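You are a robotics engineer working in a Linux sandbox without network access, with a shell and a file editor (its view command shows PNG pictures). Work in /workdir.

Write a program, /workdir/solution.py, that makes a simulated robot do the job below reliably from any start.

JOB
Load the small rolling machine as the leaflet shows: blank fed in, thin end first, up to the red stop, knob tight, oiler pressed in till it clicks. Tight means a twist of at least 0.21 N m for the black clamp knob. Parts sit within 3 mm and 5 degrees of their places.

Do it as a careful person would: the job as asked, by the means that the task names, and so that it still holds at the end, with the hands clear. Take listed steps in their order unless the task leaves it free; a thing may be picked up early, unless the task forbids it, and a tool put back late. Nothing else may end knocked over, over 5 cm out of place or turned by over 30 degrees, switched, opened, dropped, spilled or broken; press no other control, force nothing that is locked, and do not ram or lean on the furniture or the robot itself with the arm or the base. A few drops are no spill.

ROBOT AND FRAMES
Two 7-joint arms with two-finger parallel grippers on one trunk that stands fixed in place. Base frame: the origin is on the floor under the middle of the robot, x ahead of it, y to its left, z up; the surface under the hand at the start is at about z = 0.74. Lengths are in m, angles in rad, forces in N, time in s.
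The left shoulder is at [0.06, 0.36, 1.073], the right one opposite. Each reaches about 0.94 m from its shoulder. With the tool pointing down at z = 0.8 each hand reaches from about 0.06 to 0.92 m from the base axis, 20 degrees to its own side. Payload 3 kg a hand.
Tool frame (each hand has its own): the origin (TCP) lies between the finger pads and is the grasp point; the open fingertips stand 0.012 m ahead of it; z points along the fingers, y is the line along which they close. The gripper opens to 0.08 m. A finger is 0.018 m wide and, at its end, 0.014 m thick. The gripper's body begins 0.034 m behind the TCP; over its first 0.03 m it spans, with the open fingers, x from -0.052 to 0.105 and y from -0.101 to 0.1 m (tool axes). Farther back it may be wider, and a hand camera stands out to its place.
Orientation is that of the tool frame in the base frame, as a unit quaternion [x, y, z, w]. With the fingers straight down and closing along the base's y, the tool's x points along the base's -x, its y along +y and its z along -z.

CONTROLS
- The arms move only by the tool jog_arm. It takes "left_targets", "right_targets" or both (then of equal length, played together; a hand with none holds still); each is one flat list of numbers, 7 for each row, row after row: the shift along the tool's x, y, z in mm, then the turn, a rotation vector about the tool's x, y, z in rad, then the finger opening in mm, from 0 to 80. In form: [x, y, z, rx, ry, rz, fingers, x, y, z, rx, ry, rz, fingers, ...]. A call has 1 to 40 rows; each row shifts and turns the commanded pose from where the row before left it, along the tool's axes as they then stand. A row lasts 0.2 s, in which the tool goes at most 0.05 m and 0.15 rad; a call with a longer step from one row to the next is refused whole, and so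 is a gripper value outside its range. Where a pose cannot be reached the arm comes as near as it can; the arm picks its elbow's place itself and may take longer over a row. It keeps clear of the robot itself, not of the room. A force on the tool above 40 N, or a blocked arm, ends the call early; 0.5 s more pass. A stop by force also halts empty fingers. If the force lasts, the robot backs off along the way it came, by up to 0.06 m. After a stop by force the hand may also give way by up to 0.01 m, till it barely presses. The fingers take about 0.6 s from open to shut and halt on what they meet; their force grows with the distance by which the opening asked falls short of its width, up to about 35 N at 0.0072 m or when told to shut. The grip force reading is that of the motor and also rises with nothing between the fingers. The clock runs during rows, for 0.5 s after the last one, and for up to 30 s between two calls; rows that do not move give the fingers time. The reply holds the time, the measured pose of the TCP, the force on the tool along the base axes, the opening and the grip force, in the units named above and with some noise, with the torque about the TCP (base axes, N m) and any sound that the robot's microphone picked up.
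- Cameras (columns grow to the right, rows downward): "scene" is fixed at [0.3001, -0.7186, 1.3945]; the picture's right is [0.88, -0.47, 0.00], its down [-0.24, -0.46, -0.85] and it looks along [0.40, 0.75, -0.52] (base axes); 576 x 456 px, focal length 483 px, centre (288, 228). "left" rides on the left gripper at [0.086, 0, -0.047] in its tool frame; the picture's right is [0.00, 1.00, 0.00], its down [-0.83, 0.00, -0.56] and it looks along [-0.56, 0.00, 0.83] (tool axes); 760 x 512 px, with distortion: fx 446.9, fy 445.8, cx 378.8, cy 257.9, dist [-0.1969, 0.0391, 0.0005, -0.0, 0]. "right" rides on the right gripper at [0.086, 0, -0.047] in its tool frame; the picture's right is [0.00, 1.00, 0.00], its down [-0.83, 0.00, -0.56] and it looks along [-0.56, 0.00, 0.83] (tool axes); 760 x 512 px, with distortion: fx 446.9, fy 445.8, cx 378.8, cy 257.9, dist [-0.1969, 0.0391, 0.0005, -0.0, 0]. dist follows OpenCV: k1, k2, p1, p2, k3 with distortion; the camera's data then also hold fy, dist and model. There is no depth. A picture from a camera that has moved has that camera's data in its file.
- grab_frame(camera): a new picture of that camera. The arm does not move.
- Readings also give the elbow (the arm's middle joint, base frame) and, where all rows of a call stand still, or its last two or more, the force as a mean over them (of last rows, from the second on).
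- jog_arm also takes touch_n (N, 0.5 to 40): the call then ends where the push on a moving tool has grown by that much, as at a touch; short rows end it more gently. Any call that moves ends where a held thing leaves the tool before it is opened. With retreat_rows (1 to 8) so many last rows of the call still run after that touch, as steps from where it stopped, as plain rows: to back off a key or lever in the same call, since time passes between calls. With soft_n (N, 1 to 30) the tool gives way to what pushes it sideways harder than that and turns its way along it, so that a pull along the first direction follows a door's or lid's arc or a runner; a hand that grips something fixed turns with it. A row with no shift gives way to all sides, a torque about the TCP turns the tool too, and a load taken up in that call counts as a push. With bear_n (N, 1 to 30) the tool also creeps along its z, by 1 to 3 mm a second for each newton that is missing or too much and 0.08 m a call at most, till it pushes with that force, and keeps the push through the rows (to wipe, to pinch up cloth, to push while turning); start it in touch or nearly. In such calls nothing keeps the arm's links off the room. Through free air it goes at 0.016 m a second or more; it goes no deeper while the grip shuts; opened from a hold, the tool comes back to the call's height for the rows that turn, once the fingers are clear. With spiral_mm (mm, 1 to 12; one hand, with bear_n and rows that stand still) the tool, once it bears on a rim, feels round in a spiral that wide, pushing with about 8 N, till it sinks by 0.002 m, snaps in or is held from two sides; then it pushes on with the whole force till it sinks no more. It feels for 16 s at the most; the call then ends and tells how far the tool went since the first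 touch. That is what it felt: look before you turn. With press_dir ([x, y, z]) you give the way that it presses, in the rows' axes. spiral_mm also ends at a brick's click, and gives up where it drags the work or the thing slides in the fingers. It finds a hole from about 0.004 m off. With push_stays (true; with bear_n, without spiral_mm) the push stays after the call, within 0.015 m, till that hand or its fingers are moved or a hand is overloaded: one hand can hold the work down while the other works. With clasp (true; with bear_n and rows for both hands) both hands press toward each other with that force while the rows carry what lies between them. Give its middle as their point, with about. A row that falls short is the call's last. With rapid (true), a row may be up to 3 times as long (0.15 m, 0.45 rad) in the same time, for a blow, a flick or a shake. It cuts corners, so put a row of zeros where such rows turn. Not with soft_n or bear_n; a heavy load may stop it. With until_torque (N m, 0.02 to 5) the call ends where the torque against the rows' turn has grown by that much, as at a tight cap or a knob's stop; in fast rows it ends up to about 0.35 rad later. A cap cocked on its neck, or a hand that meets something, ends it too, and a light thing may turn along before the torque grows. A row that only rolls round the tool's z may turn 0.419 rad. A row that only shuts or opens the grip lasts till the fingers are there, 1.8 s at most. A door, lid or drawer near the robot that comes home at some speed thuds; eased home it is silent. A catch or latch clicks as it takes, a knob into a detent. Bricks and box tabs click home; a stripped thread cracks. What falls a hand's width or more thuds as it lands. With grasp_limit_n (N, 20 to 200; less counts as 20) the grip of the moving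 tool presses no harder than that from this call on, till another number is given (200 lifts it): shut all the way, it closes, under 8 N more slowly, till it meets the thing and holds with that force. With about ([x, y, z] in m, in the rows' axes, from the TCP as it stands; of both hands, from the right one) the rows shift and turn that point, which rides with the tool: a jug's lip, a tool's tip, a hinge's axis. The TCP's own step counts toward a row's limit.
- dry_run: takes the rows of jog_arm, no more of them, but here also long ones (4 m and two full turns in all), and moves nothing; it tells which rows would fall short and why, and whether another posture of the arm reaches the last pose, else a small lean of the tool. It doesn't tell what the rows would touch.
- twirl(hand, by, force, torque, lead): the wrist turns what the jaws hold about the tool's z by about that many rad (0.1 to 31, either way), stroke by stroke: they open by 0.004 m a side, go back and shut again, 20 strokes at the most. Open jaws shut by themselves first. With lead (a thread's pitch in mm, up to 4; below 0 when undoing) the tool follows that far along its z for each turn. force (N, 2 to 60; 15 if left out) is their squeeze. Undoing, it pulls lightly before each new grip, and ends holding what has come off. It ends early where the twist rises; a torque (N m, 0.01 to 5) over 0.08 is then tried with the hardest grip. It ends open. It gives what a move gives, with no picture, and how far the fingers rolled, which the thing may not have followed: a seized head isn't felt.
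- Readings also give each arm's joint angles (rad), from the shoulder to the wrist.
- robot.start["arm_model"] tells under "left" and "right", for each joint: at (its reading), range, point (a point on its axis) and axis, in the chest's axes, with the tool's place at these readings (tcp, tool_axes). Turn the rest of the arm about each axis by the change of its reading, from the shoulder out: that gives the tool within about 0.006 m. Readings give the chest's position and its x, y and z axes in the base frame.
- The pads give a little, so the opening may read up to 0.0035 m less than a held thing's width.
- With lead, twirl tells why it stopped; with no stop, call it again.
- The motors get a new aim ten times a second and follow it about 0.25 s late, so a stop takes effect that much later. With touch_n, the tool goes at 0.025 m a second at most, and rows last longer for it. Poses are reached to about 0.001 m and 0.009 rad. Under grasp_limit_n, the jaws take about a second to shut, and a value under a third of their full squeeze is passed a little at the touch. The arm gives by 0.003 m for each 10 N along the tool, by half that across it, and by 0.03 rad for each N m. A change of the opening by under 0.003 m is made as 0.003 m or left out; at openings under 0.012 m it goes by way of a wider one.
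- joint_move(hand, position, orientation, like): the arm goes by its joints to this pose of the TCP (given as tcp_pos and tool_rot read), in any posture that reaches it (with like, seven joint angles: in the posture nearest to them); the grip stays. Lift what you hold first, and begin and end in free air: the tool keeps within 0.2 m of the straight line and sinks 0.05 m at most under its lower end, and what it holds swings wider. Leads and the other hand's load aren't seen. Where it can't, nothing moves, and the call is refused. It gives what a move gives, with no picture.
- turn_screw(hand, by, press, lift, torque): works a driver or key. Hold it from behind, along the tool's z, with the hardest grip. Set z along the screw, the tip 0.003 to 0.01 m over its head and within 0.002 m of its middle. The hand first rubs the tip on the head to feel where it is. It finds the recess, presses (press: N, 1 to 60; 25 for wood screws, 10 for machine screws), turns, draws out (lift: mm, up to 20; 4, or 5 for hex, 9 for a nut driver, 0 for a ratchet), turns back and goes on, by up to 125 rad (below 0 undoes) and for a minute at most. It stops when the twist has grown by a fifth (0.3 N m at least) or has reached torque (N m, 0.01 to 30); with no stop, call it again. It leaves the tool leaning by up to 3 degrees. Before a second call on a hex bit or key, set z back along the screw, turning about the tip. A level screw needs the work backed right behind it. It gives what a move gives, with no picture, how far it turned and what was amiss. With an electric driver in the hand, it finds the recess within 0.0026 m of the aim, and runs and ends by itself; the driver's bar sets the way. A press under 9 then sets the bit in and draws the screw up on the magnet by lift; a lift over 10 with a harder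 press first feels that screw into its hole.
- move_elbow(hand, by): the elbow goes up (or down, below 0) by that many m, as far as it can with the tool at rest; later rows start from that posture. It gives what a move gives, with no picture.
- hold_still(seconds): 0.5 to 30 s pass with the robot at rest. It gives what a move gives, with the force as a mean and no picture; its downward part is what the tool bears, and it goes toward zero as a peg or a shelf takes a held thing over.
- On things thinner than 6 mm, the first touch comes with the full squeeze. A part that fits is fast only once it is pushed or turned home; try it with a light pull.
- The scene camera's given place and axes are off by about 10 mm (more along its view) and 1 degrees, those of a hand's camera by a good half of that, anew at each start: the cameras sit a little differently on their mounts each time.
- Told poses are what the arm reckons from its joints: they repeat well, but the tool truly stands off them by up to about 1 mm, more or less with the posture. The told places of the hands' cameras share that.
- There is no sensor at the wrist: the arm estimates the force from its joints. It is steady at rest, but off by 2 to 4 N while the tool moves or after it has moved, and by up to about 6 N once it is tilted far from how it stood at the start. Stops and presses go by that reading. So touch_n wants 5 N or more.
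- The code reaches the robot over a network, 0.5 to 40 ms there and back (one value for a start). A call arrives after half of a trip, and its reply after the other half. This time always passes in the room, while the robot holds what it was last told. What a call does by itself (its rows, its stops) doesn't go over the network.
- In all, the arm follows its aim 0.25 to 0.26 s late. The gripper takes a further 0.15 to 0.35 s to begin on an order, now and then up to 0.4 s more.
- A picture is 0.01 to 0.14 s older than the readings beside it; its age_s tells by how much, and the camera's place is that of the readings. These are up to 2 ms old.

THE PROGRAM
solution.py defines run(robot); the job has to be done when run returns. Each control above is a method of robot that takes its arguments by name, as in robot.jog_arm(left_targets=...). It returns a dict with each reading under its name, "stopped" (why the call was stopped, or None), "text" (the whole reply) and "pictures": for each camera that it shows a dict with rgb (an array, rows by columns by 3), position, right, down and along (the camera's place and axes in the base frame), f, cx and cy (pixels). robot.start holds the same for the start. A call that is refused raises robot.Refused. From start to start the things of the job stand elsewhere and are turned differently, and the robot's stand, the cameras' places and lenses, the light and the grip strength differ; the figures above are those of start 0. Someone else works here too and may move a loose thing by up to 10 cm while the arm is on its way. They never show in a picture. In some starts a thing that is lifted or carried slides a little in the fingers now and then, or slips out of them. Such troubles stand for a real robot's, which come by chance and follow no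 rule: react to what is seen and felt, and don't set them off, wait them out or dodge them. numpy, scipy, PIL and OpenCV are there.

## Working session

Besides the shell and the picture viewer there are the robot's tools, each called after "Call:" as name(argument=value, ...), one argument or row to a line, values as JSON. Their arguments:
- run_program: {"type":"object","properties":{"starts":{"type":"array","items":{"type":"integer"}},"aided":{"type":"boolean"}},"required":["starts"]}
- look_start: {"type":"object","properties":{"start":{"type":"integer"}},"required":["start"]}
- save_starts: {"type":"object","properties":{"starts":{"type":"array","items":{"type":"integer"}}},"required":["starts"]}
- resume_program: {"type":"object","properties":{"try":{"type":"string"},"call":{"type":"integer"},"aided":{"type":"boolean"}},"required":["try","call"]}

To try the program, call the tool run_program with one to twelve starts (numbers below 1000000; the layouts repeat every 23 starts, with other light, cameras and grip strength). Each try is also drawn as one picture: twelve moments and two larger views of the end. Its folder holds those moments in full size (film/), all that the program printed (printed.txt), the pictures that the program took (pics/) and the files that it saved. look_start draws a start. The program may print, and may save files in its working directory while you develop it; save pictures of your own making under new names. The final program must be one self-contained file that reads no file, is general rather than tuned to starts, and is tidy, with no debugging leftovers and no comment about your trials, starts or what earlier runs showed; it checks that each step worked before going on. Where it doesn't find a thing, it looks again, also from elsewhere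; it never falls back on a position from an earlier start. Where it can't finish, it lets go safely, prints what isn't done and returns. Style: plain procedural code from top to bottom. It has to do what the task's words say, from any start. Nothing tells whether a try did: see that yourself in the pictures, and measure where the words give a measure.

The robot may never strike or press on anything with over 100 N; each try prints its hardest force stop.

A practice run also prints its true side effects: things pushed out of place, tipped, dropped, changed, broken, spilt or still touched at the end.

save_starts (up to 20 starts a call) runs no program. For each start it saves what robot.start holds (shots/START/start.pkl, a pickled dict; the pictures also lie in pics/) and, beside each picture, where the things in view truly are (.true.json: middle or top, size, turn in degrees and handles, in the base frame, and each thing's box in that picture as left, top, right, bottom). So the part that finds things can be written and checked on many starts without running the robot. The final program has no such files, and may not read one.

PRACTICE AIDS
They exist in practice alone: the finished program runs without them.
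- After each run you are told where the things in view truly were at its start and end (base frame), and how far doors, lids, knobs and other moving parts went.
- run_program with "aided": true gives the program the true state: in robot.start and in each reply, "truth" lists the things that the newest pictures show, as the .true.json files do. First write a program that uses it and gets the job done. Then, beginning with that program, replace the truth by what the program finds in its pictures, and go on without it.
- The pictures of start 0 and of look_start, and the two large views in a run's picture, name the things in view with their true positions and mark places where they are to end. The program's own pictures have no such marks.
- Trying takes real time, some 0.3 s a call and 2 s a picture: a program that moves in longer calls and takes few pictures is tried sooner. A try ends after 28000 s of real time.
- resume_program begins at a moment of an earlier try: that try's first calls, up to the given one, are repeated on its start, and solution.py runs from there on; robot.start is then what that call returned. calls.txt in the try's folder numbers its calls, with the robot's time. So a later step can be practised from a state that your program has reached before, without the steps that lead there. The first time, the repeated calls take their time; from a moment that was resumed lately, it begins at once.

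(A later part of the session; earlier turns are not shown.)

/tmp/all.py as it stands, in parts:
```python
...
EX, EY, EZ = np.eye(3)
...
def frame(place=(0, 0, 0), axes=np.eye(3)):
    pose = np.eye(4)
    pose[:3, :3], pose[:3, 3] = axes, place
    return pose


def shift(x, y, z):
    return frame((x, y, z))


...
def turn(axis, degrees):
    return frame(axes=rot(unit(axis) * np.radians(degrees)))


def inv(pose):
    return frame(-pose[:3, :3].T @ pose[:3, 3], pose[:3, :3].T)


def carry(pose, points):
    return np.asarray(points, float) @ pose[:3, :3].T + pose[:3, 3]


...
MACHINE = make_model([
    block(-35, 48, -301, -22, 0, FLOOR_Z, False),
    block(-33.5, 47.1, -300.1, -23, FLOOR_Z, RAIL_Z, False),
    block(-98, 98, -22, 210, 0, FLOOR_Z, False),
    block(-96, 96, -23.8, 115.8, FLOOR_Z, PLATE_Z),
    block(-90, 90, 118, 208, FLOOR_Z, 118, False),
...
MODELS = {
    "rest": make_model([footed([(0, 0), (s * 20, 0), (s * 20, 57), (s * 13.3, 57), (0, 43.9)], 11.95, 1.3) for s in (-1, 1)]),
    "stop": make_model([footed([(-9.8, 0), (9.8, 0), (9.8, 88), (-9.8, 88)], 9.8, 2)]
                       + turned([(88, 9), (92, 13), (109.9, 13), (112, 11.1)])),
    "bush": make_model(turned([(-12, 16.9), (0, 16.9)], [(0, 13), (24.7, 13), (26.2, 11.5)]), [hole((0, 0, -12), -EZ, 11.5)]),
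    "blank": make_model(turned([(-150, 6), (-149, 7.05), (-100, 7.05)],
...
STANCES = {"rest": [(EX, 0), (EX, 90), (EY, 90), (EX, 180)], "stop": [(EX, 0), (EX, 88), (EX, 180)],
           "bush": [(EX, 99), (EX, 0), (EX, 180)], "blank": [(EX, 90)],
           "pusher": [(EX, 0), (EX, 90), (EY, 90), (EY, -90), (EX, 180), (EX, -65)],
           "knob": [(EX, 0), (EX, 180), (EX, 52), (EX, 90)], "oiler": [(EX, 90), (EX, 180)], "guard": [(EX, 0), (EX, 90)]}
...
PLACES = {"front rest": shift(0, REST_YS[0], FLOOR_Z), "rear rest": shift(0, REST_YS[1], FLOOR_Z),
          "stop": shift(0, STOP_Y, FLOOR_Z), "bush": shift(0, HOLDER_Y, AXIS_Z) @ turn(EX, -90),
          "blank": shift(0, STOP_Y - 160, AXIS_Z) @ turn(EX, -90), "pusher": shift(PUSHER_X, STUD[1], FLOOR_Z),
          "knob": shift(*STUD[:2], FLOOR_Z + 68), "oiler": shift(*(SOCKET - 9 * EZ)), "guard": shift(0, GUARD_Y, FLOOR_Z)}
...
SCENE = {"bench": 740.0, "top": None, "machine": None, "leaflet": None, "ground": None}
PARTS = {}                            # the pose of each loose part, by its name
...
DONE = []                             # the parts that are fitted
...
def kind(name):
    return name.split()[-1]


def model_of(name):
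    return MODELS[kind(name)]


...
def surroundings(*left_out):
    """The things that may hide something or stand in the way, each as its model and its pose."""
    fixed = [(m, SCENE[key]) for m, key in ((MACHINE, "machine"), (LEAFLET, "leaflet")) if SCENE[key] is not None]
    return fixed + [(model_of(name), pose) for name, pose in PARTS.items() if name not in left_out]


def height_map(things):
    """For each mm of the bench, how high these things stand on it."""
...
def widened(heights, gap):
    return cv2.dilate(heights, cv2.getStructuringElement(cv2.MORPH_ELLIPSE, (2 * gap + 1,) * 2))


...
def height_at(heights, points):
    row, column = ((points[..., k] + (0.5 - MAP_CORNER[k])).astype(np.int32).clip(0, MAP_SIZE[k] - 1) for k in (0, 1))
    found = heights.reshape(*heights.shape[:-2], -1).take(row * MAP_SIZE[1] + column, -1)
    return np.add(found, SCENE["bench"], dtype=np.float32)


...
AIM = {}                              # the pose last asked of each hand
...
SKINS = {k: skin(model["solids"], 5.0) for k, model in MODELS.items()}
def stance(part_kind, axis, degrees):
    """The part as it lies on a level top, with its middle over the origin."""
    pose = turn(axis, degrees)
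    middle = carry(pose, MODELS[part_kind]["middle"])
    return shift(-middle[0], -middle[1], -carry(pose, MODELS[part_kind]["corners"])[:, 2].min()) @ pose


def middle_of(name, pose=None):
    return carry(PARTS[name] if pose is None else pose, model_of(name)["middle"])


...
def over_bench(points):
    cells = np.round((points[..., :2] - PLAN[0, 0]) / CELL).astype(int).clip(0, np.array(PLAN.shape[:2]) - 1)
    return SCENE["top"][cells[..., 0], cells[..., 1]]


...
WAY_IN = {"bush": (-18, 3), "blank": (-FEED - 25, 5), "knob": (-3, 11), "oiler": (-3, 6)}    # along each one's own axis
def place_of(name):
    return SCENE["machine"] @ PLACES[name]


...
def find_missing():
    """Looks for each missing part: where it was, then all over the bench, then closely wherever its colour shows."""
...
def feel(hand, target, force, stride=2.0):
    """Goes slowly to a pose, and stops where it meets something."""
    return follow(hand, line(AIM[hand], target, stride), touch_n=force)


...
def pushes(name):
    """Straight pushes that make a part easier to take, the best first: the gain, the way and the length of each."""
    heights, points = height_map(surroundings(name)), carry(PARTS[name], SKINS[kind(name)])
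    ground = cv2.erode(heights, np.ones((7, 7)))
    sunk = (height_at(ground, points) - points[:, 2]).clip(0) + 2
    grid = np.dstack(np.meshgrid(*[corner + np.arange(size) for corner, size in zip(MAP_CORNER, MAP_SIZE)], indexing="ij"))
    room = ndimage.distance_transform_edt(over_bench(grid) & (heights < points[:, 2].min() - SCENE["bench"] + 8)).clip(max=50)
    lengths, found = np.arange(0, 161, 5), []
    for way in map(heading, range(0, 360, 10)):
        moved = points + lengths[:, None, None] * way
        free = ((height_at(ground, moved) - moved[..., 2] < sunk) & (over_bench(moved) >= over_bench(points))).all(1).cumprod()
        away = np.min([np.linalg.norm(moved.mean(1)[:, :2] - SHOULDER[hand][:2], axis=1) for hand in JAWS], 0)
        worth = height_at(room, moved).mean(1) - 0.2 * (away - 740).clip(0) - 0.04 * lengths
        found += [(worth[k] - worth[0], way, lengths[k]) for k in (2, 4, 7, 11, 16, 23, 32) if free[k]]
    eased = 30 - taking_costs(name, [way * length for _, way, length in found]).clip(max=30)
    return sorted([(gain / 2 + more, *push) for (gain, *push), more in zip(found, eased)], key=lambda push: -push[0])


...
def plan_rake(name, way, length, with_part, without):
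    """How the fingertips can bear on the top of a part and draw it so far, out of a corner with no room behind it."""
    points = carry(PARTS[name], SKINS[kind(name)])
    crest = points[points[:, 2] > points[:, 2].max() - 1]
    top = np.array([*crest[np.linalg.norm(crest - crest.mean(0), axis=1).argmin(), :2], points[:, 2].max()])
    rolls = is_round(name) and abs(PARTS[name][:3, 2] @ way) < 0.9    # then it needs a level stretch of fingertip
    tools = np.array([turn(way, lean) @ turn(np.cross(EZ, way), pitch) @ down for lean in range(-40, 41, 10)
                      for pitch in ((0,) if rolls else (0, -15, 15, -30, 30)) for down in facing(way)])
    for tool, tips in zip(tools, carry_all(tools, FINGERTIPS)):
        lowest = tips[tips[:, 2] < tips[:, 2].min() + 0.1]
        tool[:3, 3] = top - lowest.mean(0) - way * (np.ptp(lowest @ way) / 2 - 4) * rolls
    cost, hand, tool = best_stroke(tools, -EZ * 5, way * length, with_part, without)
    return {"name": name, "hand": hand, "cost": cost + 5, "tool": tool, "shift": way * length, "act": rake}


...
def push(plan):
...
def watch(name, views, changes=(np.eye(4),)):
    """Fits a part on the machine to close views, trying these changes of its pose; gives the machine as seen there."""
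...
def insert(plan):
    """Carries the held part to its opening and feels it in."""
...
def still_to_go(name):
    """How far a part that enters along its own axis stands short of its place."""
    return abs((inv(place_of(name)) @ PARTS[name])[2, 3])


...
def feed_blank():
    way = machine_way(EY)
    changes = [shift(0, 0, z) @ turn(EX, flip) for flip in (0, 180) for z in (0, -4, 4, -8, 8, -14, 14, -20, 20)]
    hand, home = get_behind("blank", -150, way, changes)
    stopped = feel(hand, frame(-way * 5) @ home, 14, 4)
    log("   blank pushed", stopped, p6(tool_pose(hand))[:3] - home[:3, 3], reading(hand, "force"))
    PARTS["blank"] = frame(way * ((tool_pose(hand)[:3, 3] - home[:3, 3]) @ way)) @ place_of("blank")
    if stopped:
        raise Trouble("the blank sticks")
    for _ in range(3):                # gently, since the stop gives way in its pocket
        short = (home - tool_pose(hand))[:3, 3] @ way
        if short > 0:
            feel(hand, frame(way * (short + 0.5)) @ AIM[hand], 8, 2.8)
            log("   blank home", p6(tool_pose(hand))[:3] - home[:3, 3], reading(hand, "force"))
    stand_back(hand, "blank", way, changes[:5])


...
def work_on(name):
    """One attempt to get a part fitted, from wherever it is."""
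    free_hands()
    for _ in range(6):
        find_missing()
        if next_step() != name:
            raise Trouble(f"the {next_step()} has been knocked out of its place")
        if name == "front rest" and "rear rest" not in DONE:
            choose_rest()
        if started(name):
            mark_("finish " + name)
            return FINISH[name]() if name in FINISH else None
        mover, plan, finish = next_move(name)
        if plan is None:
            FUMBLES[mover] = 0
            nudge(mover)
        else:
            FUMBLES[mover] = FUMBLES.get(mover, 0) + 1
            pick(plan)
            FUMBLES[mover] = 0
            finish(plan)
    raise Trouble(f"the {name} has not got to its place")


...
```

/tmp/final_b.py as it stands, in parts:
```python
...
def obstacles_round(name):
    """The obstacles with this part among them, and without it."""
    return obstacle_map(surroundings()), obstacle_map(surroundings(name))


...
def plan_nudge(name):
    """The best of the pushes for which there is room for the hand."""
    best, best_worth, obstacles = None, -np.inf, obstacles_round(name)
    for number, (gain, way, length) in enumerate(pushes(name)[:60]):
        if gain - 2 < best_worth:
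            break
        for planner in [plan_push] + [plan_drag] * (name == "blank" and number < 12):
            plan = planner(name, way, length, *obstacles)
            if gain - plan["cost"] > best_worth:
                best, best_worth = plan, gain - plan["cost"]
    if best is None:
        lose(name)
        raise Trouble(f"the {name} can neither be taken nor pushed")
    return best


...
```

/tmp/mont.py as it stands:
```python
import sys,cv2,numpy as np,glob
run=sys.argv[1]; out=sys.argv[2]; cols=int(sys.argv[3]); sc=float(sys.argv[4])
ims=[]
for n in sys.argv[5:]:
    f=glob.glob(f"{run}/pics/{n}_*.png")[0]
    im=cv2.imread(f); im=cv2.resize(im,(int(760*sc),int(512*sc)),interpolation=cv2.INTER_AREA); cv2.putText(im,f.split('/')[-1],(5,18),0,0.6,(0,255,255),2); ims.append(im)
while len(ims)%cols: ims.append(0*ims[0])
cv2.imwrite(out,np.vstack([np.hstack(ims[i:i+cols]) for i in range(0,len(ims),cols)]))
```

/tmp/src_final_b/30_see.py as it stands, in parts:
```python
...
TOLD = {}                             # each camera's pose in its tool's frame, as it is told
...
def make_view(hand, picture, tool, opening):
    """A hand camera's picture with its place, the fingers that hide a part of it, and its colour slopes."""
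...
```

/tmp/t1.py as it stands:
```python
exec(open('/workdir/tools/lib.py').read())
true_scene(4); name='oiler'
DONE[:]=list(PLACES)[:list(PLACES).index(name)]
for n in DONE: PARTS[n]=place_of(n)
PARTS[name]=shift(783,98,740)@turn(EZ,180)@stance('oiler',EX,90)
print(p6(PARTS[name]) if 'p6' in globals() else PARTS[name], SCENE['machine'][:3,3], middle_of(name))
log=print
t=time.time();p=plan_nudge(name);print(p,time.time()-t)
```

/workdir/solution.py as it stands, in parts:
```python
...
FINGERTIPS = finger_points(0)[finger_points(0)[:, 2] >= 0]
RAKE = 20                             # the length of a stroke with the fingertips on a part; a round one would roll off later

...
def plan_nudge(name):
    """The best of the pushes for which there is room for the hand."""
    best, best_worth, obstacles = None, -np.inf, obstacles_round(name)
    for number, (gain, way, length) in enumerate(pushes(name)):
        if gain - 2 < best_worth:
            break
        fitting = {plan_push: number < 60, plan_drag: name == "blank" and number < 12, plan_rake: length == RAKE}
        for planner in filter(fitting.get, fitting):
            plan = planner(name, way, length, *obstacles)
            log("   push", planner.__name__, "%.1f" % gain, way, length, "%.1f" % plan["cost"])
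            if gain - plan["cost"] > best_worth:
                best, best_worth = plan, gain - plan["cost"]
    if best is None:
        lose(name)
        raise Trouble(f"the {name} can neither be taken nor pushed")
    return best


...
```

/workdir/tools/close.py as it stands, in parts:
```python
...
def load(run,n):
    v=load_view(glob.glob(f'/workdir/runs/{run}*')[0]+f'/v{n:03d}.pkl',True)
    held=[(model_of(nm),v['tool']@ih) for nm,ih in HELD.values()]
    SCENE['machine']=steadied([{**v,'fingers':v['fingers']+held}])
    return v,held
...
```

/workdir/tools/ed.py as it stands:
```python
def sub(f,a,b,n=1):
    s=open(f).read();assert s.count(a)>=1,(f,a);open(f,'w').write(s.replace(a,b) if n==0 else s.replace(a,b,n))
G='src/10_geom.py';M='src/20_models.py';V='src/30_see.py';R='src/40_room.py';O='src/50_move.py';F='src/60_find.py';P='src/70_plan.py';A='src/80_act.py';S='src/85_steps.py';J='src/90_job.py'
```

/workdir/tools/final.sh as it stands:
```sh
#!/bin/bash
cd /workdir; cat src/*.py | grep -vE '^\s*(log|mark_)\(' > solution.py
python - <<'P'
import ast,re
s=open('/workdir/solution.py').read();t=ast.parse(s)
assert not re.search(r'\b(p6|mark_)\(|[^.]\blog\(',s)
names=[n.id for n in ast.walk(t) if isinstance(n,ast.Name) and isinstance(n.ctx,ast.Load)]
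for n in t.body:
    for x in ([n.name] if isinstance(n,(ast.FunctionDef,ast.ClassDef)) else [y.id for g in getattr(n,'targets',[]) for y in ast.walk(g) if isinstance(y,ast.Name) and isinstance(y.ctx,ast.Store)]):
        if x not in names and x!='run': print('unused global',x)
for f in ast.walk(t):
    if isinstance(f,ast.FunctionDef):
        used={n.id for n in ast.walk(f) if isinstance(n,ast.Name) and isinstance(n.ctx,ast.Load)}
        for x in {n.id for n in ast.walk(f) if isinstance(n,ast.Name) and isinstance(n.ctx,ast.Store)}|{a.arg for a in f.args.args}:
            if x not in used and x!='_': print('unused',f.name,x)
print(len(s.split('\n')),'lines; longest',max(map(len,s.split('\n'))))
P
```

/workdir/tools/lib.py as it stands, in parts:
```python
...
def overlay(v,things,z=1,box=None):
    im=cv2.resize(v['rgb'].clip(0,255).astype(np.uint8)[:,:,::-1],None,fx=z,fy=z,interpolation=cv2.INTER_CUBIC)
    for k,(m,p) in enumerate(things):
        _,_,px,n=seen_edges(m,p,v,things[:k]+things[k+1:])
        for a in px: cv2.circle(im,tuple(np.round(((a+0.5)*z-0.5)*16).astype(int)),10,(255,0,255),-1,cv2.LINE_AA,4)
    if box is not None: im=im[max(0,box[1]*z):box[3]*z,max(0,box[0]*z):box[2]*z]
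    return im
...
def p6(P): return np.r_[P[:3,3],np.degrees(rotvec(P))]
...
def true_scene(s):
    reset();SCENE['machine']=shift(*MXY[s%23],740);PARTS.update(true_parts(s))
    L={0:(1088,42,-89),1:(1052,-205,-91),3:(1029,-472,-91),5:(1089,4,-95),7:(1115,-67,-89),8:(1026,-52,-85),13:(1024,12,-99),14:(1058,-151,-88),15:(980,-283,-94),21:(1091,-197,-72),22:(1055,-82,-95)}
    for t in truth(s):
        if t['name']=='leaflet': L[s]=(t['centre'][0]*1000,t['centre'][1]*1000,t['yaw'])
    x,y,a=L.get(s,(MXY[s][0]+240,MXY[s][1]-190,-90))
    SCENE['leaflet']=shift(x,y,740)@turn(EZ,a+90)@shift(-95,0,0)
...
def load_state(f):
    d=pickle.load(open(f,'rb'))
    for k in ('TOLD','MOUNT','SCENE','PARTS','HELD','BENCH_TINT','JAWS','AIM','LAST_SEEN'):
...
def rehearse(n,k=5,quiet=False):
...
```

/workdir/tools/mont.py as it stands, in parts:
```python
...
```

```bash
cd /workdir && sed -n 1,40p src/30_see.py | head -60; cat > /tmp/t2.py <<'P'
exec(open('/workdir/tools/lib.py').read())
load_state(glob.glob('/workdir/runs/073_start142/s0*.pkl')[0])
def pic_view(run,n,opening):
    f=glob.glob(f'/workdir/runs/{run}/pics/{n}_*.png')[0];h=f.split('_')[-1][:-4]
    p=json.load(open(f[:-4]+'.json'));p['rgb']=cv2.imread(f)[:,:,::-1].copy()
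    R=Rotation.from_matrix(np.array([p['right'],p['down'],p['along']]).T).as_matrix()
    cam=frame(np.array(p['position'])*1000,R)
    return make_view(h,p,cam@inv(TOLD[h]),opening)
DONE[:]=["front rest","rear rest","stop","bush"]
for n in ('pusher','knob','oiler'): PARTS.pop(n,None)
log=print
ims=[]
for n in (269,271,280,282,292):
    v=pic_view('070_start142',n,50);PARTS['blank']=place_of('blank')
    m=watch('blank',[v],[shift(0,0,z) for z in (0,-4,4)])
    print(n,'machine',carry(m@inv(SCENE['machine']),middle_of('blank'))-middle_of('blank'),still_to_go('blank'))
    ims.append(overlay({**v,'rgb':v['rgb'].astype(np.float32)},[(MODELS['blank'],m@inv(SCENE['machine'])@PARTS['blank']),(MACHINE,m)]+[(model_of(k),PARTS[k]) for k in DONE]))
cv2.imwrite('/tmp/a.png',np.hstack([ims[0],ims[-1]]))
P
python /tmp/t2.py; grep -h 'blank home\|blank pushed\|watch blank' runs/06[2-8]*/log.txt | cut -c1-120 | tail -50
```

```text
# ---------------------------------------------------------------- pictures

TOLD = {}                             # each camera's pose in its tool's frame, as it is told
MOUNT = {"left": np.eye(4), "right": np.eye(4)}       # how each camera truly sits, against how it is told


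def smoothed(rgb):
    return cv2.GaussianBlur(rgb.astype(np.float32), (0, 0), 0.7)


def make_view(hand, picture, tool, opening):
    """A hand camera's picture with its place, the fingers that hide a part of it, and its colour slopes."""
    if hand not in TOLD:
        u, _, vt = np.linalg.svd(np.array([picture["right"], picture["down"], picture["along"]], float).T)
        TOLD[hand] = inv(tool) @ frame(np.array(picture["position"]) * 1000, u @ vt)
    rgb = smoothed(picture["rgb"])
    level = cv2.blur(cv2.dilate(rgb, np.ones((9, 9))) + cv2.erode(rgb, np.ones((9, 9))), (3, 3)) / 2 + 25
    gx, gy = (cv2.Sobel(rgb, cv2.CV_32F, *d, scale=1 / 8) / level for d in ((1, 0), (0, 1)))
    slopes = np.dstack([(a * b).mean(2) for a, b in ((gx, gx), (gx, gy), (gy, gy))])
    tx, ty = (cv2.GaussianBlur(g[..., 0] - g[..., 2], (0, 0), 0.8) for g in (gx, gy))
    return {"hand": hand, "told": tool @ TOLD[hand], "off": np.eye(4),
            "focal": np.array([picture["f"], picture.get("fy", picture["f"])]),
            "centre": np.array([picture["cx"], picture["cy"]]), "dist": np.array(picture["dist"], float),
            "tool": tool, "fingers": [(FINGER, tool @ turn(EZ, a) @ shift(0, opening / 2, 0)) for a in (0, 180)],
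            "rgb": picture["rgb"], "slopes": slopes, "tint slopes": 0.04 * slopes + 5 * np.dstack([tx * tx, tx * ty, ty * ty])}


def camera(view):
    return view["told"] @ MOUNT[view["hand"]] @ view["off"]


def project(view, points):
    """The pixels of these points, and which of them lie in the picture."""
    local = carry(inv(camera(view)), points)
    depth = np.maximum(local[..., 2], 1.0)
    x, y = (local[..., 0] / depth).clip(-1.5, 1.5), (local[..., 1] / depth).clip(-1.5, 1.5)
    k1, k2, p1, p2, k3 = view["dist"]
    r2 = x * x + y * y
    bulge = 1 + r2 * (k1 + r2 * (k2 + r2 * k3))
    pixels = np.stack([x * bulge + 2 * p1 * x * y + p2 * (r2 + 2 * x * x),
   watch blank 0.65 [ 0.36  0.47  0.71  0.   -0.12 -0.  ]
269 machine [ 0.27  0.56 -0.52] 0.7074585111752754
   watch blank 0.75 [ 0.45  0.61  2.17  0.01 -0.12 -0.  ]
271 machine [ 0.49  0.43 -0.69] 2.1740620598764053
   watch blank 0.65 [ 0.2   0.3   0.58  0.   -0.09 -0.  ]
280 machine [ 0.38  0.53 -0.6 ] 0.579137141115865
   watch blank 0.66 [ 0.36  0.52  0.65  0.01 -0.12 -0.  ]
282 machine [ 0.48  0.28 -0.72] 0.6463187881991672
   watch blank 0.64 [ 0.1   0.43  0.65  0.   -0.23 -0.  ]
292 machine [ 0.34  0.33 -0.46] 0.6507206769425835
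 327.4 #195    watch blank 0.72 [   0.62    1.04 -120.88    0.28    0.37   -0.  ]
 341.4 #199    blank pushed None [-0.28 -4.37 -0.2 ] [1.5 0.9 0.2]
 342.6 #200    blank home [ 0.12  0.63 -0.5 ] [1.2 0.2 2.3]
 347.1 #204    watch blank 0.79 [ 0.26  0.45 -0.1   0.01 -0.1  -0.  ]
 297.0 #185    watch blank 0.92 [   0.49    1.11 -123.72   -0.04    0.21   -0.01]
 301.6 #187    watch blank 0.77 [   1.13    1.43 -120.54   -0.03    0.34    0.  ]
 314.9 #191    blank pushed None [ 1.15 -5.23 -0.29] [-0.2 -2.7  2.2]
 315.9 #192    blank home [ 0.65  0.07 -0.39] [ 0.8 -3.   1.3]
 320.6 #196    watch blank 0.80 [-0.03  0.15 -0.41  0.   -0.04  0.  ]
 385.1 #204    watch blank 0.97 [  -0.24    0.27 -118.64    0.18    0.14   -0.02]
 390.1 #206    watch blank 0.76 [  -0.39    0.4  -121.12    0.18    0.12   -0.  ]
 403.9 #210    blank pushed None [ 0.57 -4.09  0.79] [-0.2 -1.3 -0.1]
 404.8 #211    blank home [0.67 0.51 0.89] [-0.9 -1.8 -0.4]
 409.3 #215    watch blank 0.64 [-0.64 -0.43  0.01 -0.01 -0.23  0.  ]
 638.8 #421    watch blank 0.74 [   0.33    0.43 -111.86    0.34    0.01   -0.02]
 643.4 #423    watch blank 0.73 [   0.28    0.63 -119.69    0.34   -0.18    0.  ]
 656.9 #427    blank pushed None [ 0.22 -3.76  0.08] [-0.2 -0.5 -0.5]
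 658.0 #428    blank home [-0.18  1.24  0.28] [ 0.6 -0.2 -1.8]
 662.4 #432    watch blank 0.81 [-0.33  0.19  0.4  -0.   -0.21  0.  ]
 456.5 #238    watch blank 0.90 [   0.33    0.13 -122.91   -0.05   -0.02   -0.01]
 459.5 #240    watch blank 0.81 [   0.16    0.38 -116.25   -0.04   -0.14   -0.01]
 472.9 #244    blank pushed None [-0.74 -4.05  0.21] [-0.3 -2.8 -1.2]
 474.0 #245    blank home [-1.14  1.65 -0.19] [ 0.9 -2.9  0. ]
 478.4 #249    watch blank 0.82 [-0.14 -0.22  1.04 -0.01 -0.05 -0.01]
 271.1 #163    watch blank 0.89 [   0.08    0.38 -125.16   -0.11    0.13   -0.01]
 275.7 #165    watch blank 0.63 [   0.52    1.12 -122.35   -0.1     0.3     0.  ]
 289.4 #169    blank pushed None [-0.02 -6.68 -0.27] [ 0.6 -2.6  0.9]
 290.4 #170    blank home [ 0.48 -0.88 -0.97] [ 0.7 -1.7  1.6]
 295.2 #174    watch blank 0.75 [-0.3   0.11 -1.5   0.   -0.1  -0.  ]
 938.4 #377    watch blank 0.19 [-1.17  0.19  4.58 -0.   -0.13  0.  ]
1230.4 #541    watch blank 0.12 [ 0.92 -0.39 12.37  0.01 -0.02  0.  ]
 855.9 #441    watch blank 0.86 [   1.77   -2.05 -116.67    0.01    0.07   -0.01]
 860.5 #443    watch blank 0.63 [   2.52   -1.58 -121.83    0.02    0.22    0.  ]
 874.0 #447    blank pushed None [ 0.14 -5.1   0.03] [ 2.1 -0.6  1.5]
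 875.1 #448    blank home [ 0.04 -0.3   0.53] [ 1.7 -1.3  2.1]
 879.9 #452    watch blank 0.52 [ 0.59 -1.24 -3.09 -0.02 -1.12  0.  ]
 882.3 #454    watch blank 0.61 [ 0.62 -1.01 -0.38 -0.02 -1.25  0.  ]
 889.8 #458    blank pushed None [-0.6  -5.39 -0.91] [ 1.3 -1.2  1. ]
 890.9 #459    blank home [ 0.3   0.41 -0.91] [ 2.3 -3.2  1.5]
 895.9 #463    watch blank 0.60 [ 0.57 -1.   -0.02 -0.02 -1.23  0.  ]
 607.6 #299    watch blank 0.85 [   0.27    0.41 -114.91    0.21    0.19   -0.01]
 612.4 #301    watch blank 0.72 [   0.42    0.71 -120.11    0.22    0.18    0.  ]
 626.0 #305    blank pushed None [ 0.74 -4.19 -0.51] [-0.1 -1.  -0.2]
 627.1 #306    blank home [ 0.84  1.81 -0.41] [-1.6 -2.1  0.5]
 631.7 #310    watch blank 0.81 [-0.45 -0.    1.29 -0.01 -0.14 -0.  ]
 958.8 #502    watch blank 0.77 [   0.09   -0.03 -123.27    0.24   -0.06    0.  ]
 967.1 #505    watch blank 0.65 [   0.62    0.29 -122.39    0.24   -0.1     0.  ]
 980.2 #509    blank pushed None [ 0.95 -5.85  0.45] [ 0.3 -1.3  1.3]
 981.4 #510    blank home [ 0.95 -1.15  0.65] [ 2.  -2.1  1.8]
 986.1 #514    watch blank 0.71 [ 0.09  0.19 -1.57  0.   -0.2   0.  ]
```

View /tmp/a.png

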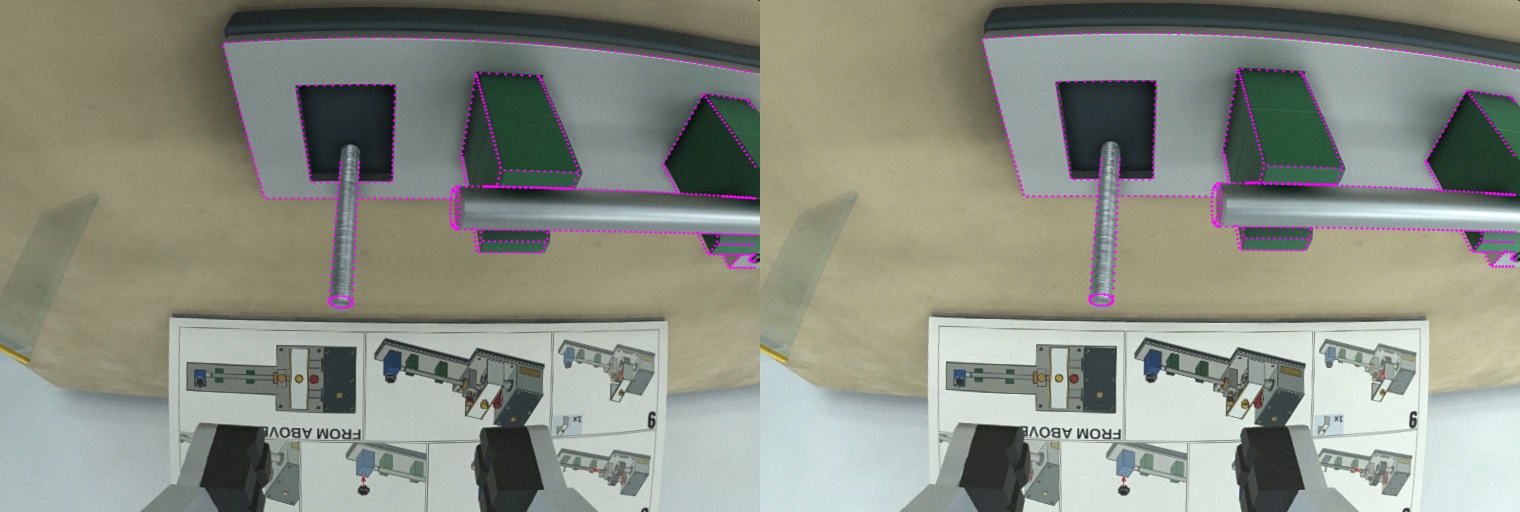

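```bash
cd /workdir && cat > /tmp/e3.py <<'P'
import sys; sys.path.insert(0,'tools')
from ed import *
sub(S,"    return abs((inv(place_of(name)) @ PARTS[name])[2, 3])","    return max(0.0, (inv(place_of(name)) @ PARTS[name])[2, 3] * np.sign(sum(WAY_IN[name])))")
sub(S,'''        if short > 0:
            feel(hand, frame(way * (short + 0.5)) @ AIM[hand], 8, 2.8)''','''        if short > 0.2:
            feel(hand, frame(way * (short + 0.2)) @ AIM[hand], 8, 2.8)''')
sub(A,'"cost": cost + 5, "tool"','"cost": cost + 3, "tool"')
sub(A,'''    return sorted([(gain / 2 + more, *push) for (gain, *push), more in zip(found, eased)], key=lambda push: -push[0])''',
'''    gains = np.array([gain for gain, *_ in found]) / 2 + eased
    gains[gains < 1] -= 6             # these lead nowhere, and are a last resort
    return [(gains[k], *found[k][1:]) for k in np.argsort(-gains)]''')
sub(J,"    for _ in range(6):\n        find_missing()","    for _ in range(9):\n        find_missing()")
P
python /tmp/e3.py; nproc; sed -n 120,135p tools/lib.py; cat > tools/test_wedge.py <<'P'
exec(open('/workdir/tools/lib.py').read())
rng=np.random.default_rng(int(sys.argv[1]));t0=time.time()
while time.time()-t0<float(sys.argv[2]):
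    name=str(rng.choice(sys.argv[3:]))
    lie=STANCES[kind(name)][rng.integers(len(STANCES[kind(name)]))]
    s=int(rng.choice([1,4,9,16,18,21,0,6,3,7]))
    true_scene(s);DONE[:]=list(PLACES)[:list(PLACES).index(name)]
    for n in DONE: PARTS[n]=place_of(n)
    del PARTS[name]
    H0=height_map(surroundings());H=widened(H0,1);H2=widened(height_map([(MACHINE,SCENE['machine'])]),4)
    while True:
        P=shift(*carry(SCENE['machine'],(rng.uniform(-190,130),rng.uniform(-330,150),0)))@turn(EZ,rng.choice([0,90,180,270])+rng.normal(0,12))@stance(kind(name),*lie)
        pts=carry(P,SKINS[kind(name)])
        if (height_at(H,pts)<pts[:,2]+0.5).all() and (height_at(H2,pts)>pts[:,2]+0.5).any() and over_bench(pts).all(): break
    PARTS[name]=P
    print(name,int(np.argmax(lie[0])),lie[1],'L%d'%s,carry(inv(SCENE['machine']),middle_of(name))[:2].round(),p6(P).round(1).tolist(),rehearse(name,9),flush=True)
P
for i in 1 2 3 4; do (OMP_NUM_THREADS=1 timeout 280 python tools/test_wedge.py $i 200 oiler bush knob "front rest" stop pusher oiler bush > /tmp/w$i.txt 2>&1 &) ; done; python /tmp/t1.py | tail -8; python - <<'P'
import glob,json
calls=[l.split() for l in open('runs/070_start140/calls.txt')]
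g=[c for c in calls if c[3]=='grab_frame']
pics=[f for f in sorted(glob.glob('runs/070_start140/pics/*.png')) if not f.split('/')[-1].startswith('000')]
for c,f in zip(g,pics):
    if 250<float(c[1])<420:
        j=json.load(open(f[:-4]+'.json'))
        print(c[0],c[1],f.split('/')[-1],[round(x*1000) for x in j['position']],j['along'])
P
```

```text
2
                T=p['start']@inv(p['in_hand']);PARTS[m]=p['end']
                out+=' %s(%s %s %.1f lean %.0f>%.0f tilt %.0f)'%(fin.__name__,m,p['hand'][0],p['cost'],lean(T),lean(p['end']@inv(p['in_hand'])),angle_between(p['end'][:3,2],EZ))
            out+=' %.0fs'%(time.time()-t)
            if fin is put_in: break
        except Trouble as e: out+=' !!%s'%e;break
    return out
def bearings(d,parts=True):
    "replays get_bearings on a stored run"
    global survey,free_hands
    reset();LAST_SEEN.clear();DONE[:]=[]
    vs=[load_view(f'{d}/v{i:03d}.pkl') for i in range(12)]
    survey=lambda *a:vs[2:]
    free_hands=lambda:None
    views=vs[:2]
    order0=SEARCH_ORDER
    if not parts: globals()['SEARCH_ORDER']=()
   push plan_push 2.3 [-0.34 -0.94  0.  ] 10 inf
   push plan_push 1.9 [-0.87  0.5   0.  ] 10 inf
   push plan_push 1.5 [-0.17 -0.98  0.  ] 10 inf
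   push plan_push 1.1 [-0.77  0.64  0.  ] 10 inf
{'name': 'oiler', 'hand': 'left', 'cost': np.float64(7.443718056296315), 'tool': array([[  0.14,   0.88,   0.45, 792.94],
       [  0.87,  -0.32,   0.37, 105.61],
       [  0.47,   0.34,  -0.81, 782.78],
       [  0.  ,   0.  ,   0.  ,   1.  ]]), 'shift': array([ -6.84, -18.79,   0.  ]), 'act': <function rake at 0x7fa0c86ed260>} 14.73955225944519
141 250.5 165_left.png [780, 228, 943] [0.0707, -0.563, -0.8234]
149 264.9 174_left.png [781, 233, 939] [0.0772, -0.567, -0.82]
152 280.8 178_right.png [688, -148, 917] [-0.1007, 0.8116, -0.5755]
154 283.5 180_right.png [688, -149, 828] [-0.1007, 0.8117, -0.5752]
161 292.0 188_right.png [688, -148, 850] [-0.1006, 0.81, -0.5778]
163 298.0 190_right.png [783, -122, 865] [0.0709, 0.9454, -0.3182]
167 301.4 194_right.png [783, -122, 834] [0.0707, 0.9454, -0.3182]
172 307.6 200_right.png [783, -122, 841] [0.0704, 0.9452, -0.3187]
175 314.7 203_right.png [688, -156, 917] [0.7547, -0.0019, -0.6561]
182 329.0 211_right.png [688, -152, 917] [0.7568, -0.0001, -0.6536]
191 347.7 221_right.png [689, -48, 917] [0.7569, 0.0003, -0.6535]
193 354.7 223_right.png [666, -65, 924] [-0.5701, 0.4066, -0.7139]
195 356.9 225_right.png [667, -65, 868] [-0.5702, 0.4067, -0.7137]
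200 362.5 231_right.png [666, -65, 827] [-0.5683, 0.4087, -0.7141]
203 365.7 234_right.png [666, -65, 858] [-0.5697, 0.4085, -0.7132]
205 372.0 236_right.png [715, -58, 947] [0.6987, -0.003, -0.7154]
209 375.1 240_right.png [714, -58, 923] [0.699, -0.0022, -0.7151]
219 389.3 251_right.png [715, -58, 843] [0.6992, 0.0008, -0.7149]
223 393.0 255_right.png [714, -58, 868] [0.7015, -0.0014, -0.7127]
226 416.0 259_right.png [607, 27, 909] [-0.5065, 0.6329, -0.5856]
228 418.6 261_right.png [607, 27, 812] [-0.5062, 0.6334, -0.5853]
```

```bash
cd /workdir && sed -n 175,192p runs/070_start140/calls.txt | tr '\n' ';'; python /tmp/mont.py runs/070_start140 /tmp/a.png 2 0.9 200 203 211 221
```

```text
175 314.7 s grab_frame;176 317.1 s jog_arm;177 317.8 s jog_arm;178 321.5 s jog_arm;179 324.1 s jog_arm;180 326.2 s jog_arm;181 329.0 s jog_arm;182 329.0 s grab_frame;183 331.4 s jog_arm;184 332.1 s jog_arm;185 335.8 s jog_arm;186 342.0 s jog_arm;187 343.1 s jog_arm;188 344.4 s jog_arm;189 346.3 s jog_arm;190 347.7 s jog_arm;191 347.7 s grab_frame;192 354.6 s jog_arm;
```

View /tmp/a.png

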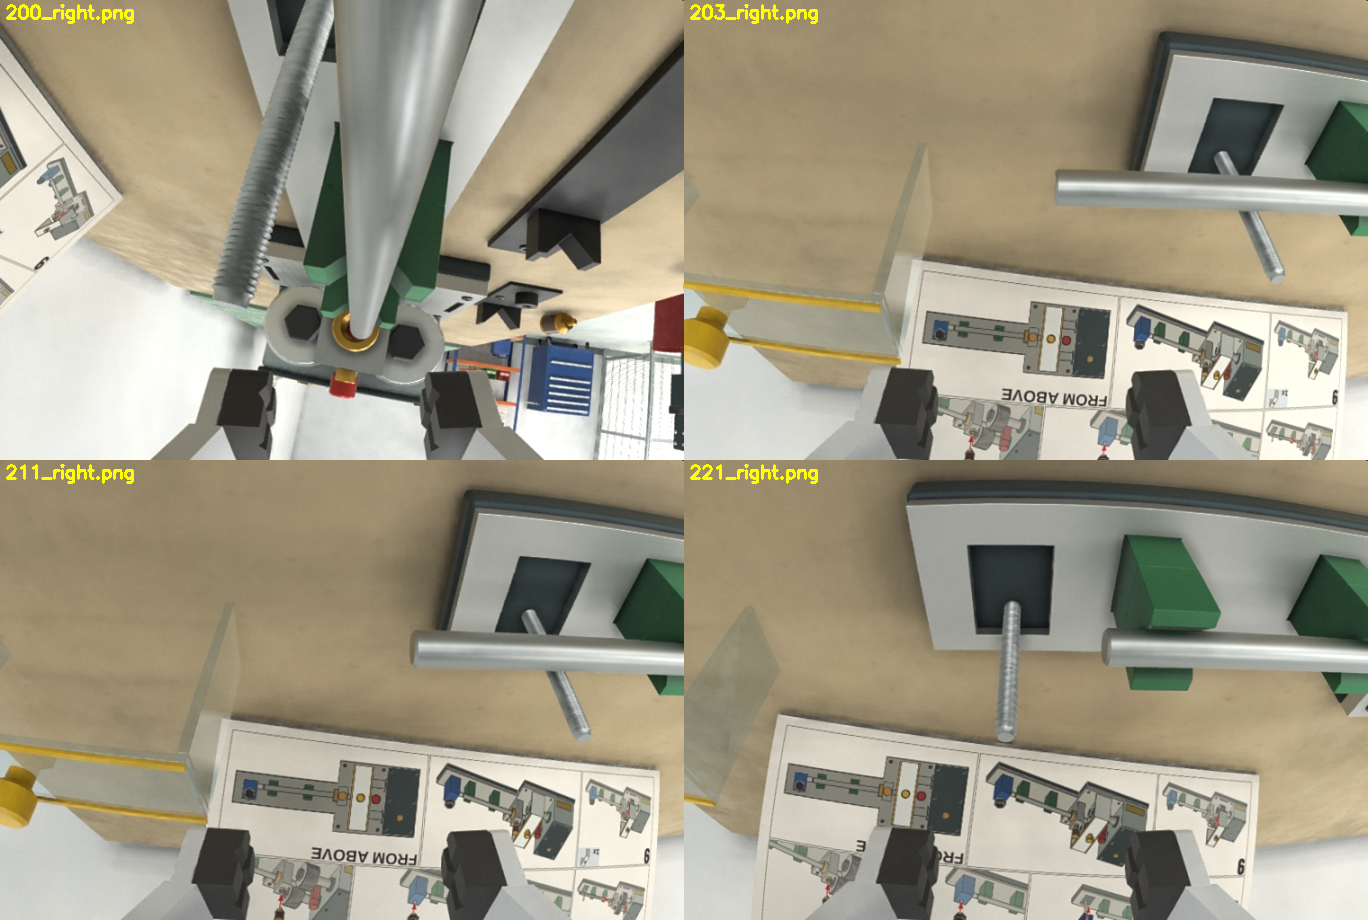

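```bash
sleep 200; cd /workdir; cat /tmp/w?.txt | cut -c1-420
```

```text
front rest 1 90 L6 [  69. -166.] [859.5, -137.9, 760.0, 76.9, 64.0, -76.9]  put_in(front rest r 12.7 lean 30>60 tilt 0) 15s
stop 0 180 L7 [-90. -53.] [695.2, 46.8, 852.0, 179.8, -7.6, -0.0]  set_down(stop r 29.2 lean 50>42 tilt 88) 7s set_down(stop r 21.2 lean 38>50 tilt 0) 7s put_in(stop r 13.9 lean 50>50 tilt 0) 9s
bush 0 99 L6 [-129.  -72.] [658.0, -65.4, 756.7, 98.5, -11.8, -10.1]  set_down(bush l 10.3 lean 13>9 tilt 99) 31s put_in(bush r 4.7 lean 15>20 tilt 90) 27s
bush 0 180 L9 [-137. -181.] [697.8, -30.7, 766.2, 132.4, -121.9, -0.0]  set_down(bush r 22.8 lean 30>52 tilt 99) 30s put_in(bush l 10.6 lean 20>22 tilt 90) 27s
pusher 1 90 L18 [-159. -193.] [710.1, -83.5, 765.1, 126.2, 2.3, -126.2]  set_down(pusher l 65.6 lean 0>0 tilt 90) 13s set_down(pusher l 73.1 lean 50>40 tilt 180) 15s set_down(pusher l 55.9 lean 20>20 tilt 180) 11s set_down(pusher r 40.0 lean 60>30 tilt 90) 6s set_down(pusher r 17.4 lean 50>40 tilt 0) 4s put_in(pusher r 10.0 lean 20>20 tilt 0) 5s
oiler 0 90 L4 [-169.  137.] [689.1, 283.7, 752.0, 65.2, -75.3, -75.3]  set_down(oiler l 15.8 lean 0>0 tilt 90) 24s put_in(oiler l 7.4 lean 30>60 tilt 0) 8s
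oiler 0 90 L3 [113. 118.] [897.5, -104.8, 752.0, 2.7, 126.0, 126.0]  !!the oiler can neither be taken nor pushed
bush 0 180 L6 [-94. -43.] [690.8, -42.9, 766.2, 179.8, 7.7, 0.0]  set_down(bush l 11.8 lean 50>31 tilt 99) 30s put_in(bush r 4.4 lean 11>20 tilt 90) 21s
stop 0 0 L4 [  62. -293.] [896.7, -142.8, 740.0, 0.0, 0.0, 103.1]  set_down(stop r 11.4 lean 30>30 tilt 0) 8s put_in(stop l 5.3 lean 10>10 tilt 0) 6s
bush 0 99 L7 [-142. -113.] [636.1, -13.1, 756.7, 75.2, 76.8, 65.6]  put_in(bush r 5.7 lean 11>22 tilt 90) 15s
bush 0 0 L1 [119. 130.] [953.8, 129.5, 752.0, 0.0, 0.0, 122.3]  !!the bush can neither be taken nor pushed
front rest 0 180 L7 [ -61. -259.] [723.5, -159.3, 797.0, 124.7, -129.8, -0.0]  set_down(front rest l 36.8 lean 60>30 tilt 90) 12s set_down(front rest l 16.7 lean 10>10 tilt 90) 8s put_in(front rest r 8.9 lean 30>60 tilt 0) 2s
bush 0 99 L18 [-118.  127.] [715.3, 234.1, 756.7, 98.7, 8.8, 7.5]  set_down(bush l 17.7 lean 31>9 tilt 99) 19s put_in(bush l 9.4 lean 1>22 tilt 90) 15s
oiler 0 90 L4 [ 66. -51.] [903.6, 122.3, 752.0, 89.9, -4.3, -4.3]  !!the oiler can neither be taken nor pushed
knob 0 180 L0 [ -60. -203.] [724.7, -52.7, 764.0, 140.9, -112.1, -0.0]  set_down(knob l 19.5 lean 30>48 tilt 102) 45s put_in(knob r 9.4 lean 42>60 tilt 0) 51s
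pusher 0 -65 L16 [-127.  -42.] [709.4, -7.6, 755.8, -1.2, -96.1, 150.8]  put_in(pusher r 8.6 lean 25>40 tilt 0) 2s
front rest 0 180 L3 [118. 130.] [902.8, -70.1, 797.0, 154.3, -92.7, -0.0]  !!the front rest can neither be taken nor pushed
front rest 0 180 L9 [  64. -321.] [898.9, -170.5, 797.0, 118.1, 135.9, 0.0]  set_down(front rest r 60.4 lean 40>40 tilt 180) 22s set_down(front rest l 34.9 lean 40>50 tilt 90) 13s set_down(front rest l 14.1 lean 0>0 tilt 90) 14s put_in(front rest l 8.7 lean 30>60 tilt 0) 7s
pusher 0 -65 L3 [  77. -142.] [862.7, -376.3, 755.8, -65.0, -0.6, 0.9]  rake(pusher,[20.  0.  0.],4.5) 17s push(pusher,[-3. -9.  0.],3.7) 21s push(pusher,[-3. -9.  0.],3.0) 26s push(pusher,[ 6. -8.  0.],3.5) 29s push(pusher,[-3. -9.  0.],3.5) 22s push(pusher,[-3. -9.  0.],3.2) 26s push(pusher,[ 6. -8.  0.],3.4) 26s push(pusher,[-3. -9.  0.],3.2) 23s push(pusher,[-3. -9.  0.],3.0) 17s
```

```bash
cd /workdir && pkill -f test_wedge; cat > /tmp/e4.py <<'P'
import sys; sys.path.insert(0,'tools')
from ed import *
sub(A,'''    best, best_worth, obstacles = None, -np.inf, obstacles_round(name)
''','''    best, best_worth, obstacles = None, -np.inf, obstacles_round(name)
    flat = np.ptp(carry(PARTS[name], model_of(name)["corners"])[:, 2]) < 42    # a taller part would tip under the fingers
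''')
sub(A,"plan_rake: length == RAKE}","plan_rake: flat and length == RAKE}")
sub(A,"RAKE = 20                             # the length of a stroke with the fingertips on a part; a round one would roll off later","RAKE = 20                             # the length of a stroke with the fingertips on a part; a round one would roll off a longer")
P
python /tmp/e4.py; python /tmp/t1.py | tail -4; tools/final.sh; diff /tmp/final_b.py solution.py; cp solution.py /tmp/final_c.py; rm -rf /tmp/src_final_c; cp -r src /tmp/src_final_c
```

```text
{'name': 'oiler', 'hand': 'left', 'cost': np.float64(7.443718056296315), 'tool': array([[  0.14,   0.88,   0.45, 792.94],
       [  0.87,  -0.32,   0.37, 105.61],
       [  0.47,   0.34,  -0.81, 782.78],
       [  0.  ,   0.  ,   0.  ,   1.  ]]), 'shift': array([ -6.84, -18.79,   0.  ]), 'act': <function rake at 0x7fec037f51c0>} 6.57006311416626
2604 lines; longest 129
1990a1991,1994
> FINGERTIPS = finger_points(0)[finger_points(0)[:, 2] >= 0]
> RAKE = 20                             # the length of a stroke with the fingertips on a part; a round one would roll off a longer
> 
> 
1996,2004c2000,2007
< def fingers_at(points, way, reach, with_part, without):
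<     """The best hand and pose for touching one of these points and pushing on along way so far, with their cost."""
<     azimuth = np.degrees(np.arctan2(way[1], way[0]))
<     stances = np.array([turn(EY, -lean) @ turn(EX, side) @ turn(EZ, azimuth + yaw) @ DOWN @ shift(0, 0, -7)
<                         for lean in range(0, 46, 5) for side in (0, -20, 20) for yaw in (0, 90, 180, 270)])
<     tips = FINGER_SKIN[FINGER_SKIN[:, 2] >= 0]
<     stances[:, :3, 3] -= np.outer((carry_all(stances, np.vstack([tips, tips * (1, -1, 1)])) @ way).max(1), way)
<     tools = np.vstack([frame(point) @ stances for point in points])
<     checks = [(frame(-way * 8) @ tools, with_part)] + [(frame(way * s) @ tools, without) for s in np.linspace(0, reach, 8)]
---
> def facing(way):
>     """The four ways in which the hand can point straight down, squarely to this direction."""
>     return [turn(EZ, np.degrees(np.arctan2(way[1], way[0])) + yaw) @ DOWN for yaw in (0, 90, 180, 270)]
> 
> 
> def best_stroke(tools, lead_in, stroke, with_part, without):
>     """The best hand and pose for the shut fingers, which come in by one shift and go on by another, with their cost."""
>     checks = [(frame(-lead_in) @ tools, with_part)] + [(frame(stroke * s) @ tools, without) for s in np.linspace(0, 1, 8)]
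2017a2021,2028
> def fingers_at(points, way, reach, with_part, without):
>     """The best hand and pose for touching one of these points and pushing on along way so far, with their cost."""
>     stances = np.array([turn(EY, -lean) @ turn(EX, side) @ down @ shift(0, 0, -7)
>                         for lean in range(0, 46, 5) for side in (0, -20, 20) for down in facing(way)])
>     stances[:, :3, 3] -= np.outer((carry_all(stances, FINGERTIPS) @ way).max(1), way)
>     return best_stroke(np.vstack([frame(point) @ stances for point in points]), way * 8, way * reach, with_part, without)
> 
> 
2046c2057,2059
<     return sorted([(gain / 2 + more, *push) for (gain, *push), more in zip(found, eased)], key=lambda push: -push[0])
---
>     gains = np.array([gain for gain, *_ in found]) / 2 + eased
>     gains[gains < 1] -= 6             # these lead nowhere, and are a last resort
>     return [(gains[k], *found[k][1:]) for k in np.argsort(-gains)]
2067a2081,2095
> def plan_rake(name, way, length, with_part, without):
>     """How the fingertips can bear on the top of a part and draw it so far, out of a corner with no room behind it."""
>     points = carry(PARTS[name], SKINS[kind(name)])
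>     crest = points[points[:, 2] > points[:, 2].max() - 1]
>     top = np.array([*crest[np.linalg.norm(crest - crest.mean(0), axis=1).argmin(), :2], points[:, 2].max()])
>     rolls = is_round(name) and abs(PARTS[name][:3, 2] @ way) < 0.9    # then it needs a level stretch of fingertip
>     tools = np.array([turn(way, lean) @ turn(np.cross(EZ, way), pitch) @ down for lean in range(-40, 41, 10)
>                       for pitch in ((0,) if rolls else (0, -15, 15, -30, 30)) for down in facing(way)])
>     for tool, tips in zip(tools, carry_all(tools, FINGERTIPS)):
>         lowest = tips[tips[:, 2] < tips[:, 2].min() + 0.1]
>         tool[:3, 3] = top - lowest.mean(0) - way * (np.ptp(lowest @ way) / 2 - 4) * rolls
>     cost, hand, tool = best_stroke(tools, -EZ * 5, way * length, with_part, without)
>     return {"name": name, "hand": hand, "cost": cost + 3, "tool": tool, "shift": way * length, "act": rake}
> 
> 
2071c2099,2100
<     for number, (gain, way, length) in enumerate(pushes(name)[:60]):
---
>     flat = np.ptp(carry(PARTS[name], model_of(name)["corners"])[:, 2]) < 42    # a taller part would tip under the fingers
>     for number, (gain, way, length) in enumerate(pushes(name)):
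2074c2103,2104
<         for planner in [plan_push] + [plan_drag] * (name == "blank" and number < 12):
---
>         fitting = {plan_push: number < 60, plan_drag: name == "blank" and number < 12, plan_rake: flat and length == RAKE}
>         for planner in filter(fitting.get, fitting):
2096a2127,2139
> def rake(plan):
>     hand, name, tool = plan["hand"], plan["name"], plan["tool"]
>     JAWS[hand] = 0.0
>     travel(hand, hover(hand, tool))
>     lose(name)
>     lower(hand, raised(tool, 6))
>     feel(hand, raised(tool, -6), 5, 1.5)
>     pressed = raised(tool_pose(hand), -2)
>     follow(hand, [pressed])
>     feel(hand, frame(plan["shift"]) @ pressed, 14, 3)
>     rise(hand)
> 
> 
2253c2296
<     return abs((inv(place_of(name)) @ PARTS[name])[2, 3])
---
>     return max(0.0, (inv(place_of(name)) @ PARTS[name])[2, 3] * np.sign(sum(WAY_IN[name])))
2307,2308c2350,2351
<         if short > 0:
<             feel(hand, frame(way * (short + 0.5)) @ AIM[hand], 8, 2.8)
---
>         if short > 0.2:
>             feel(hand, frame(way * (short + 0.2)) @ AIM[hand], 8, 2.8)
2455c2498
<     for _ in range(6):
---
>     for _ in range(9):
```

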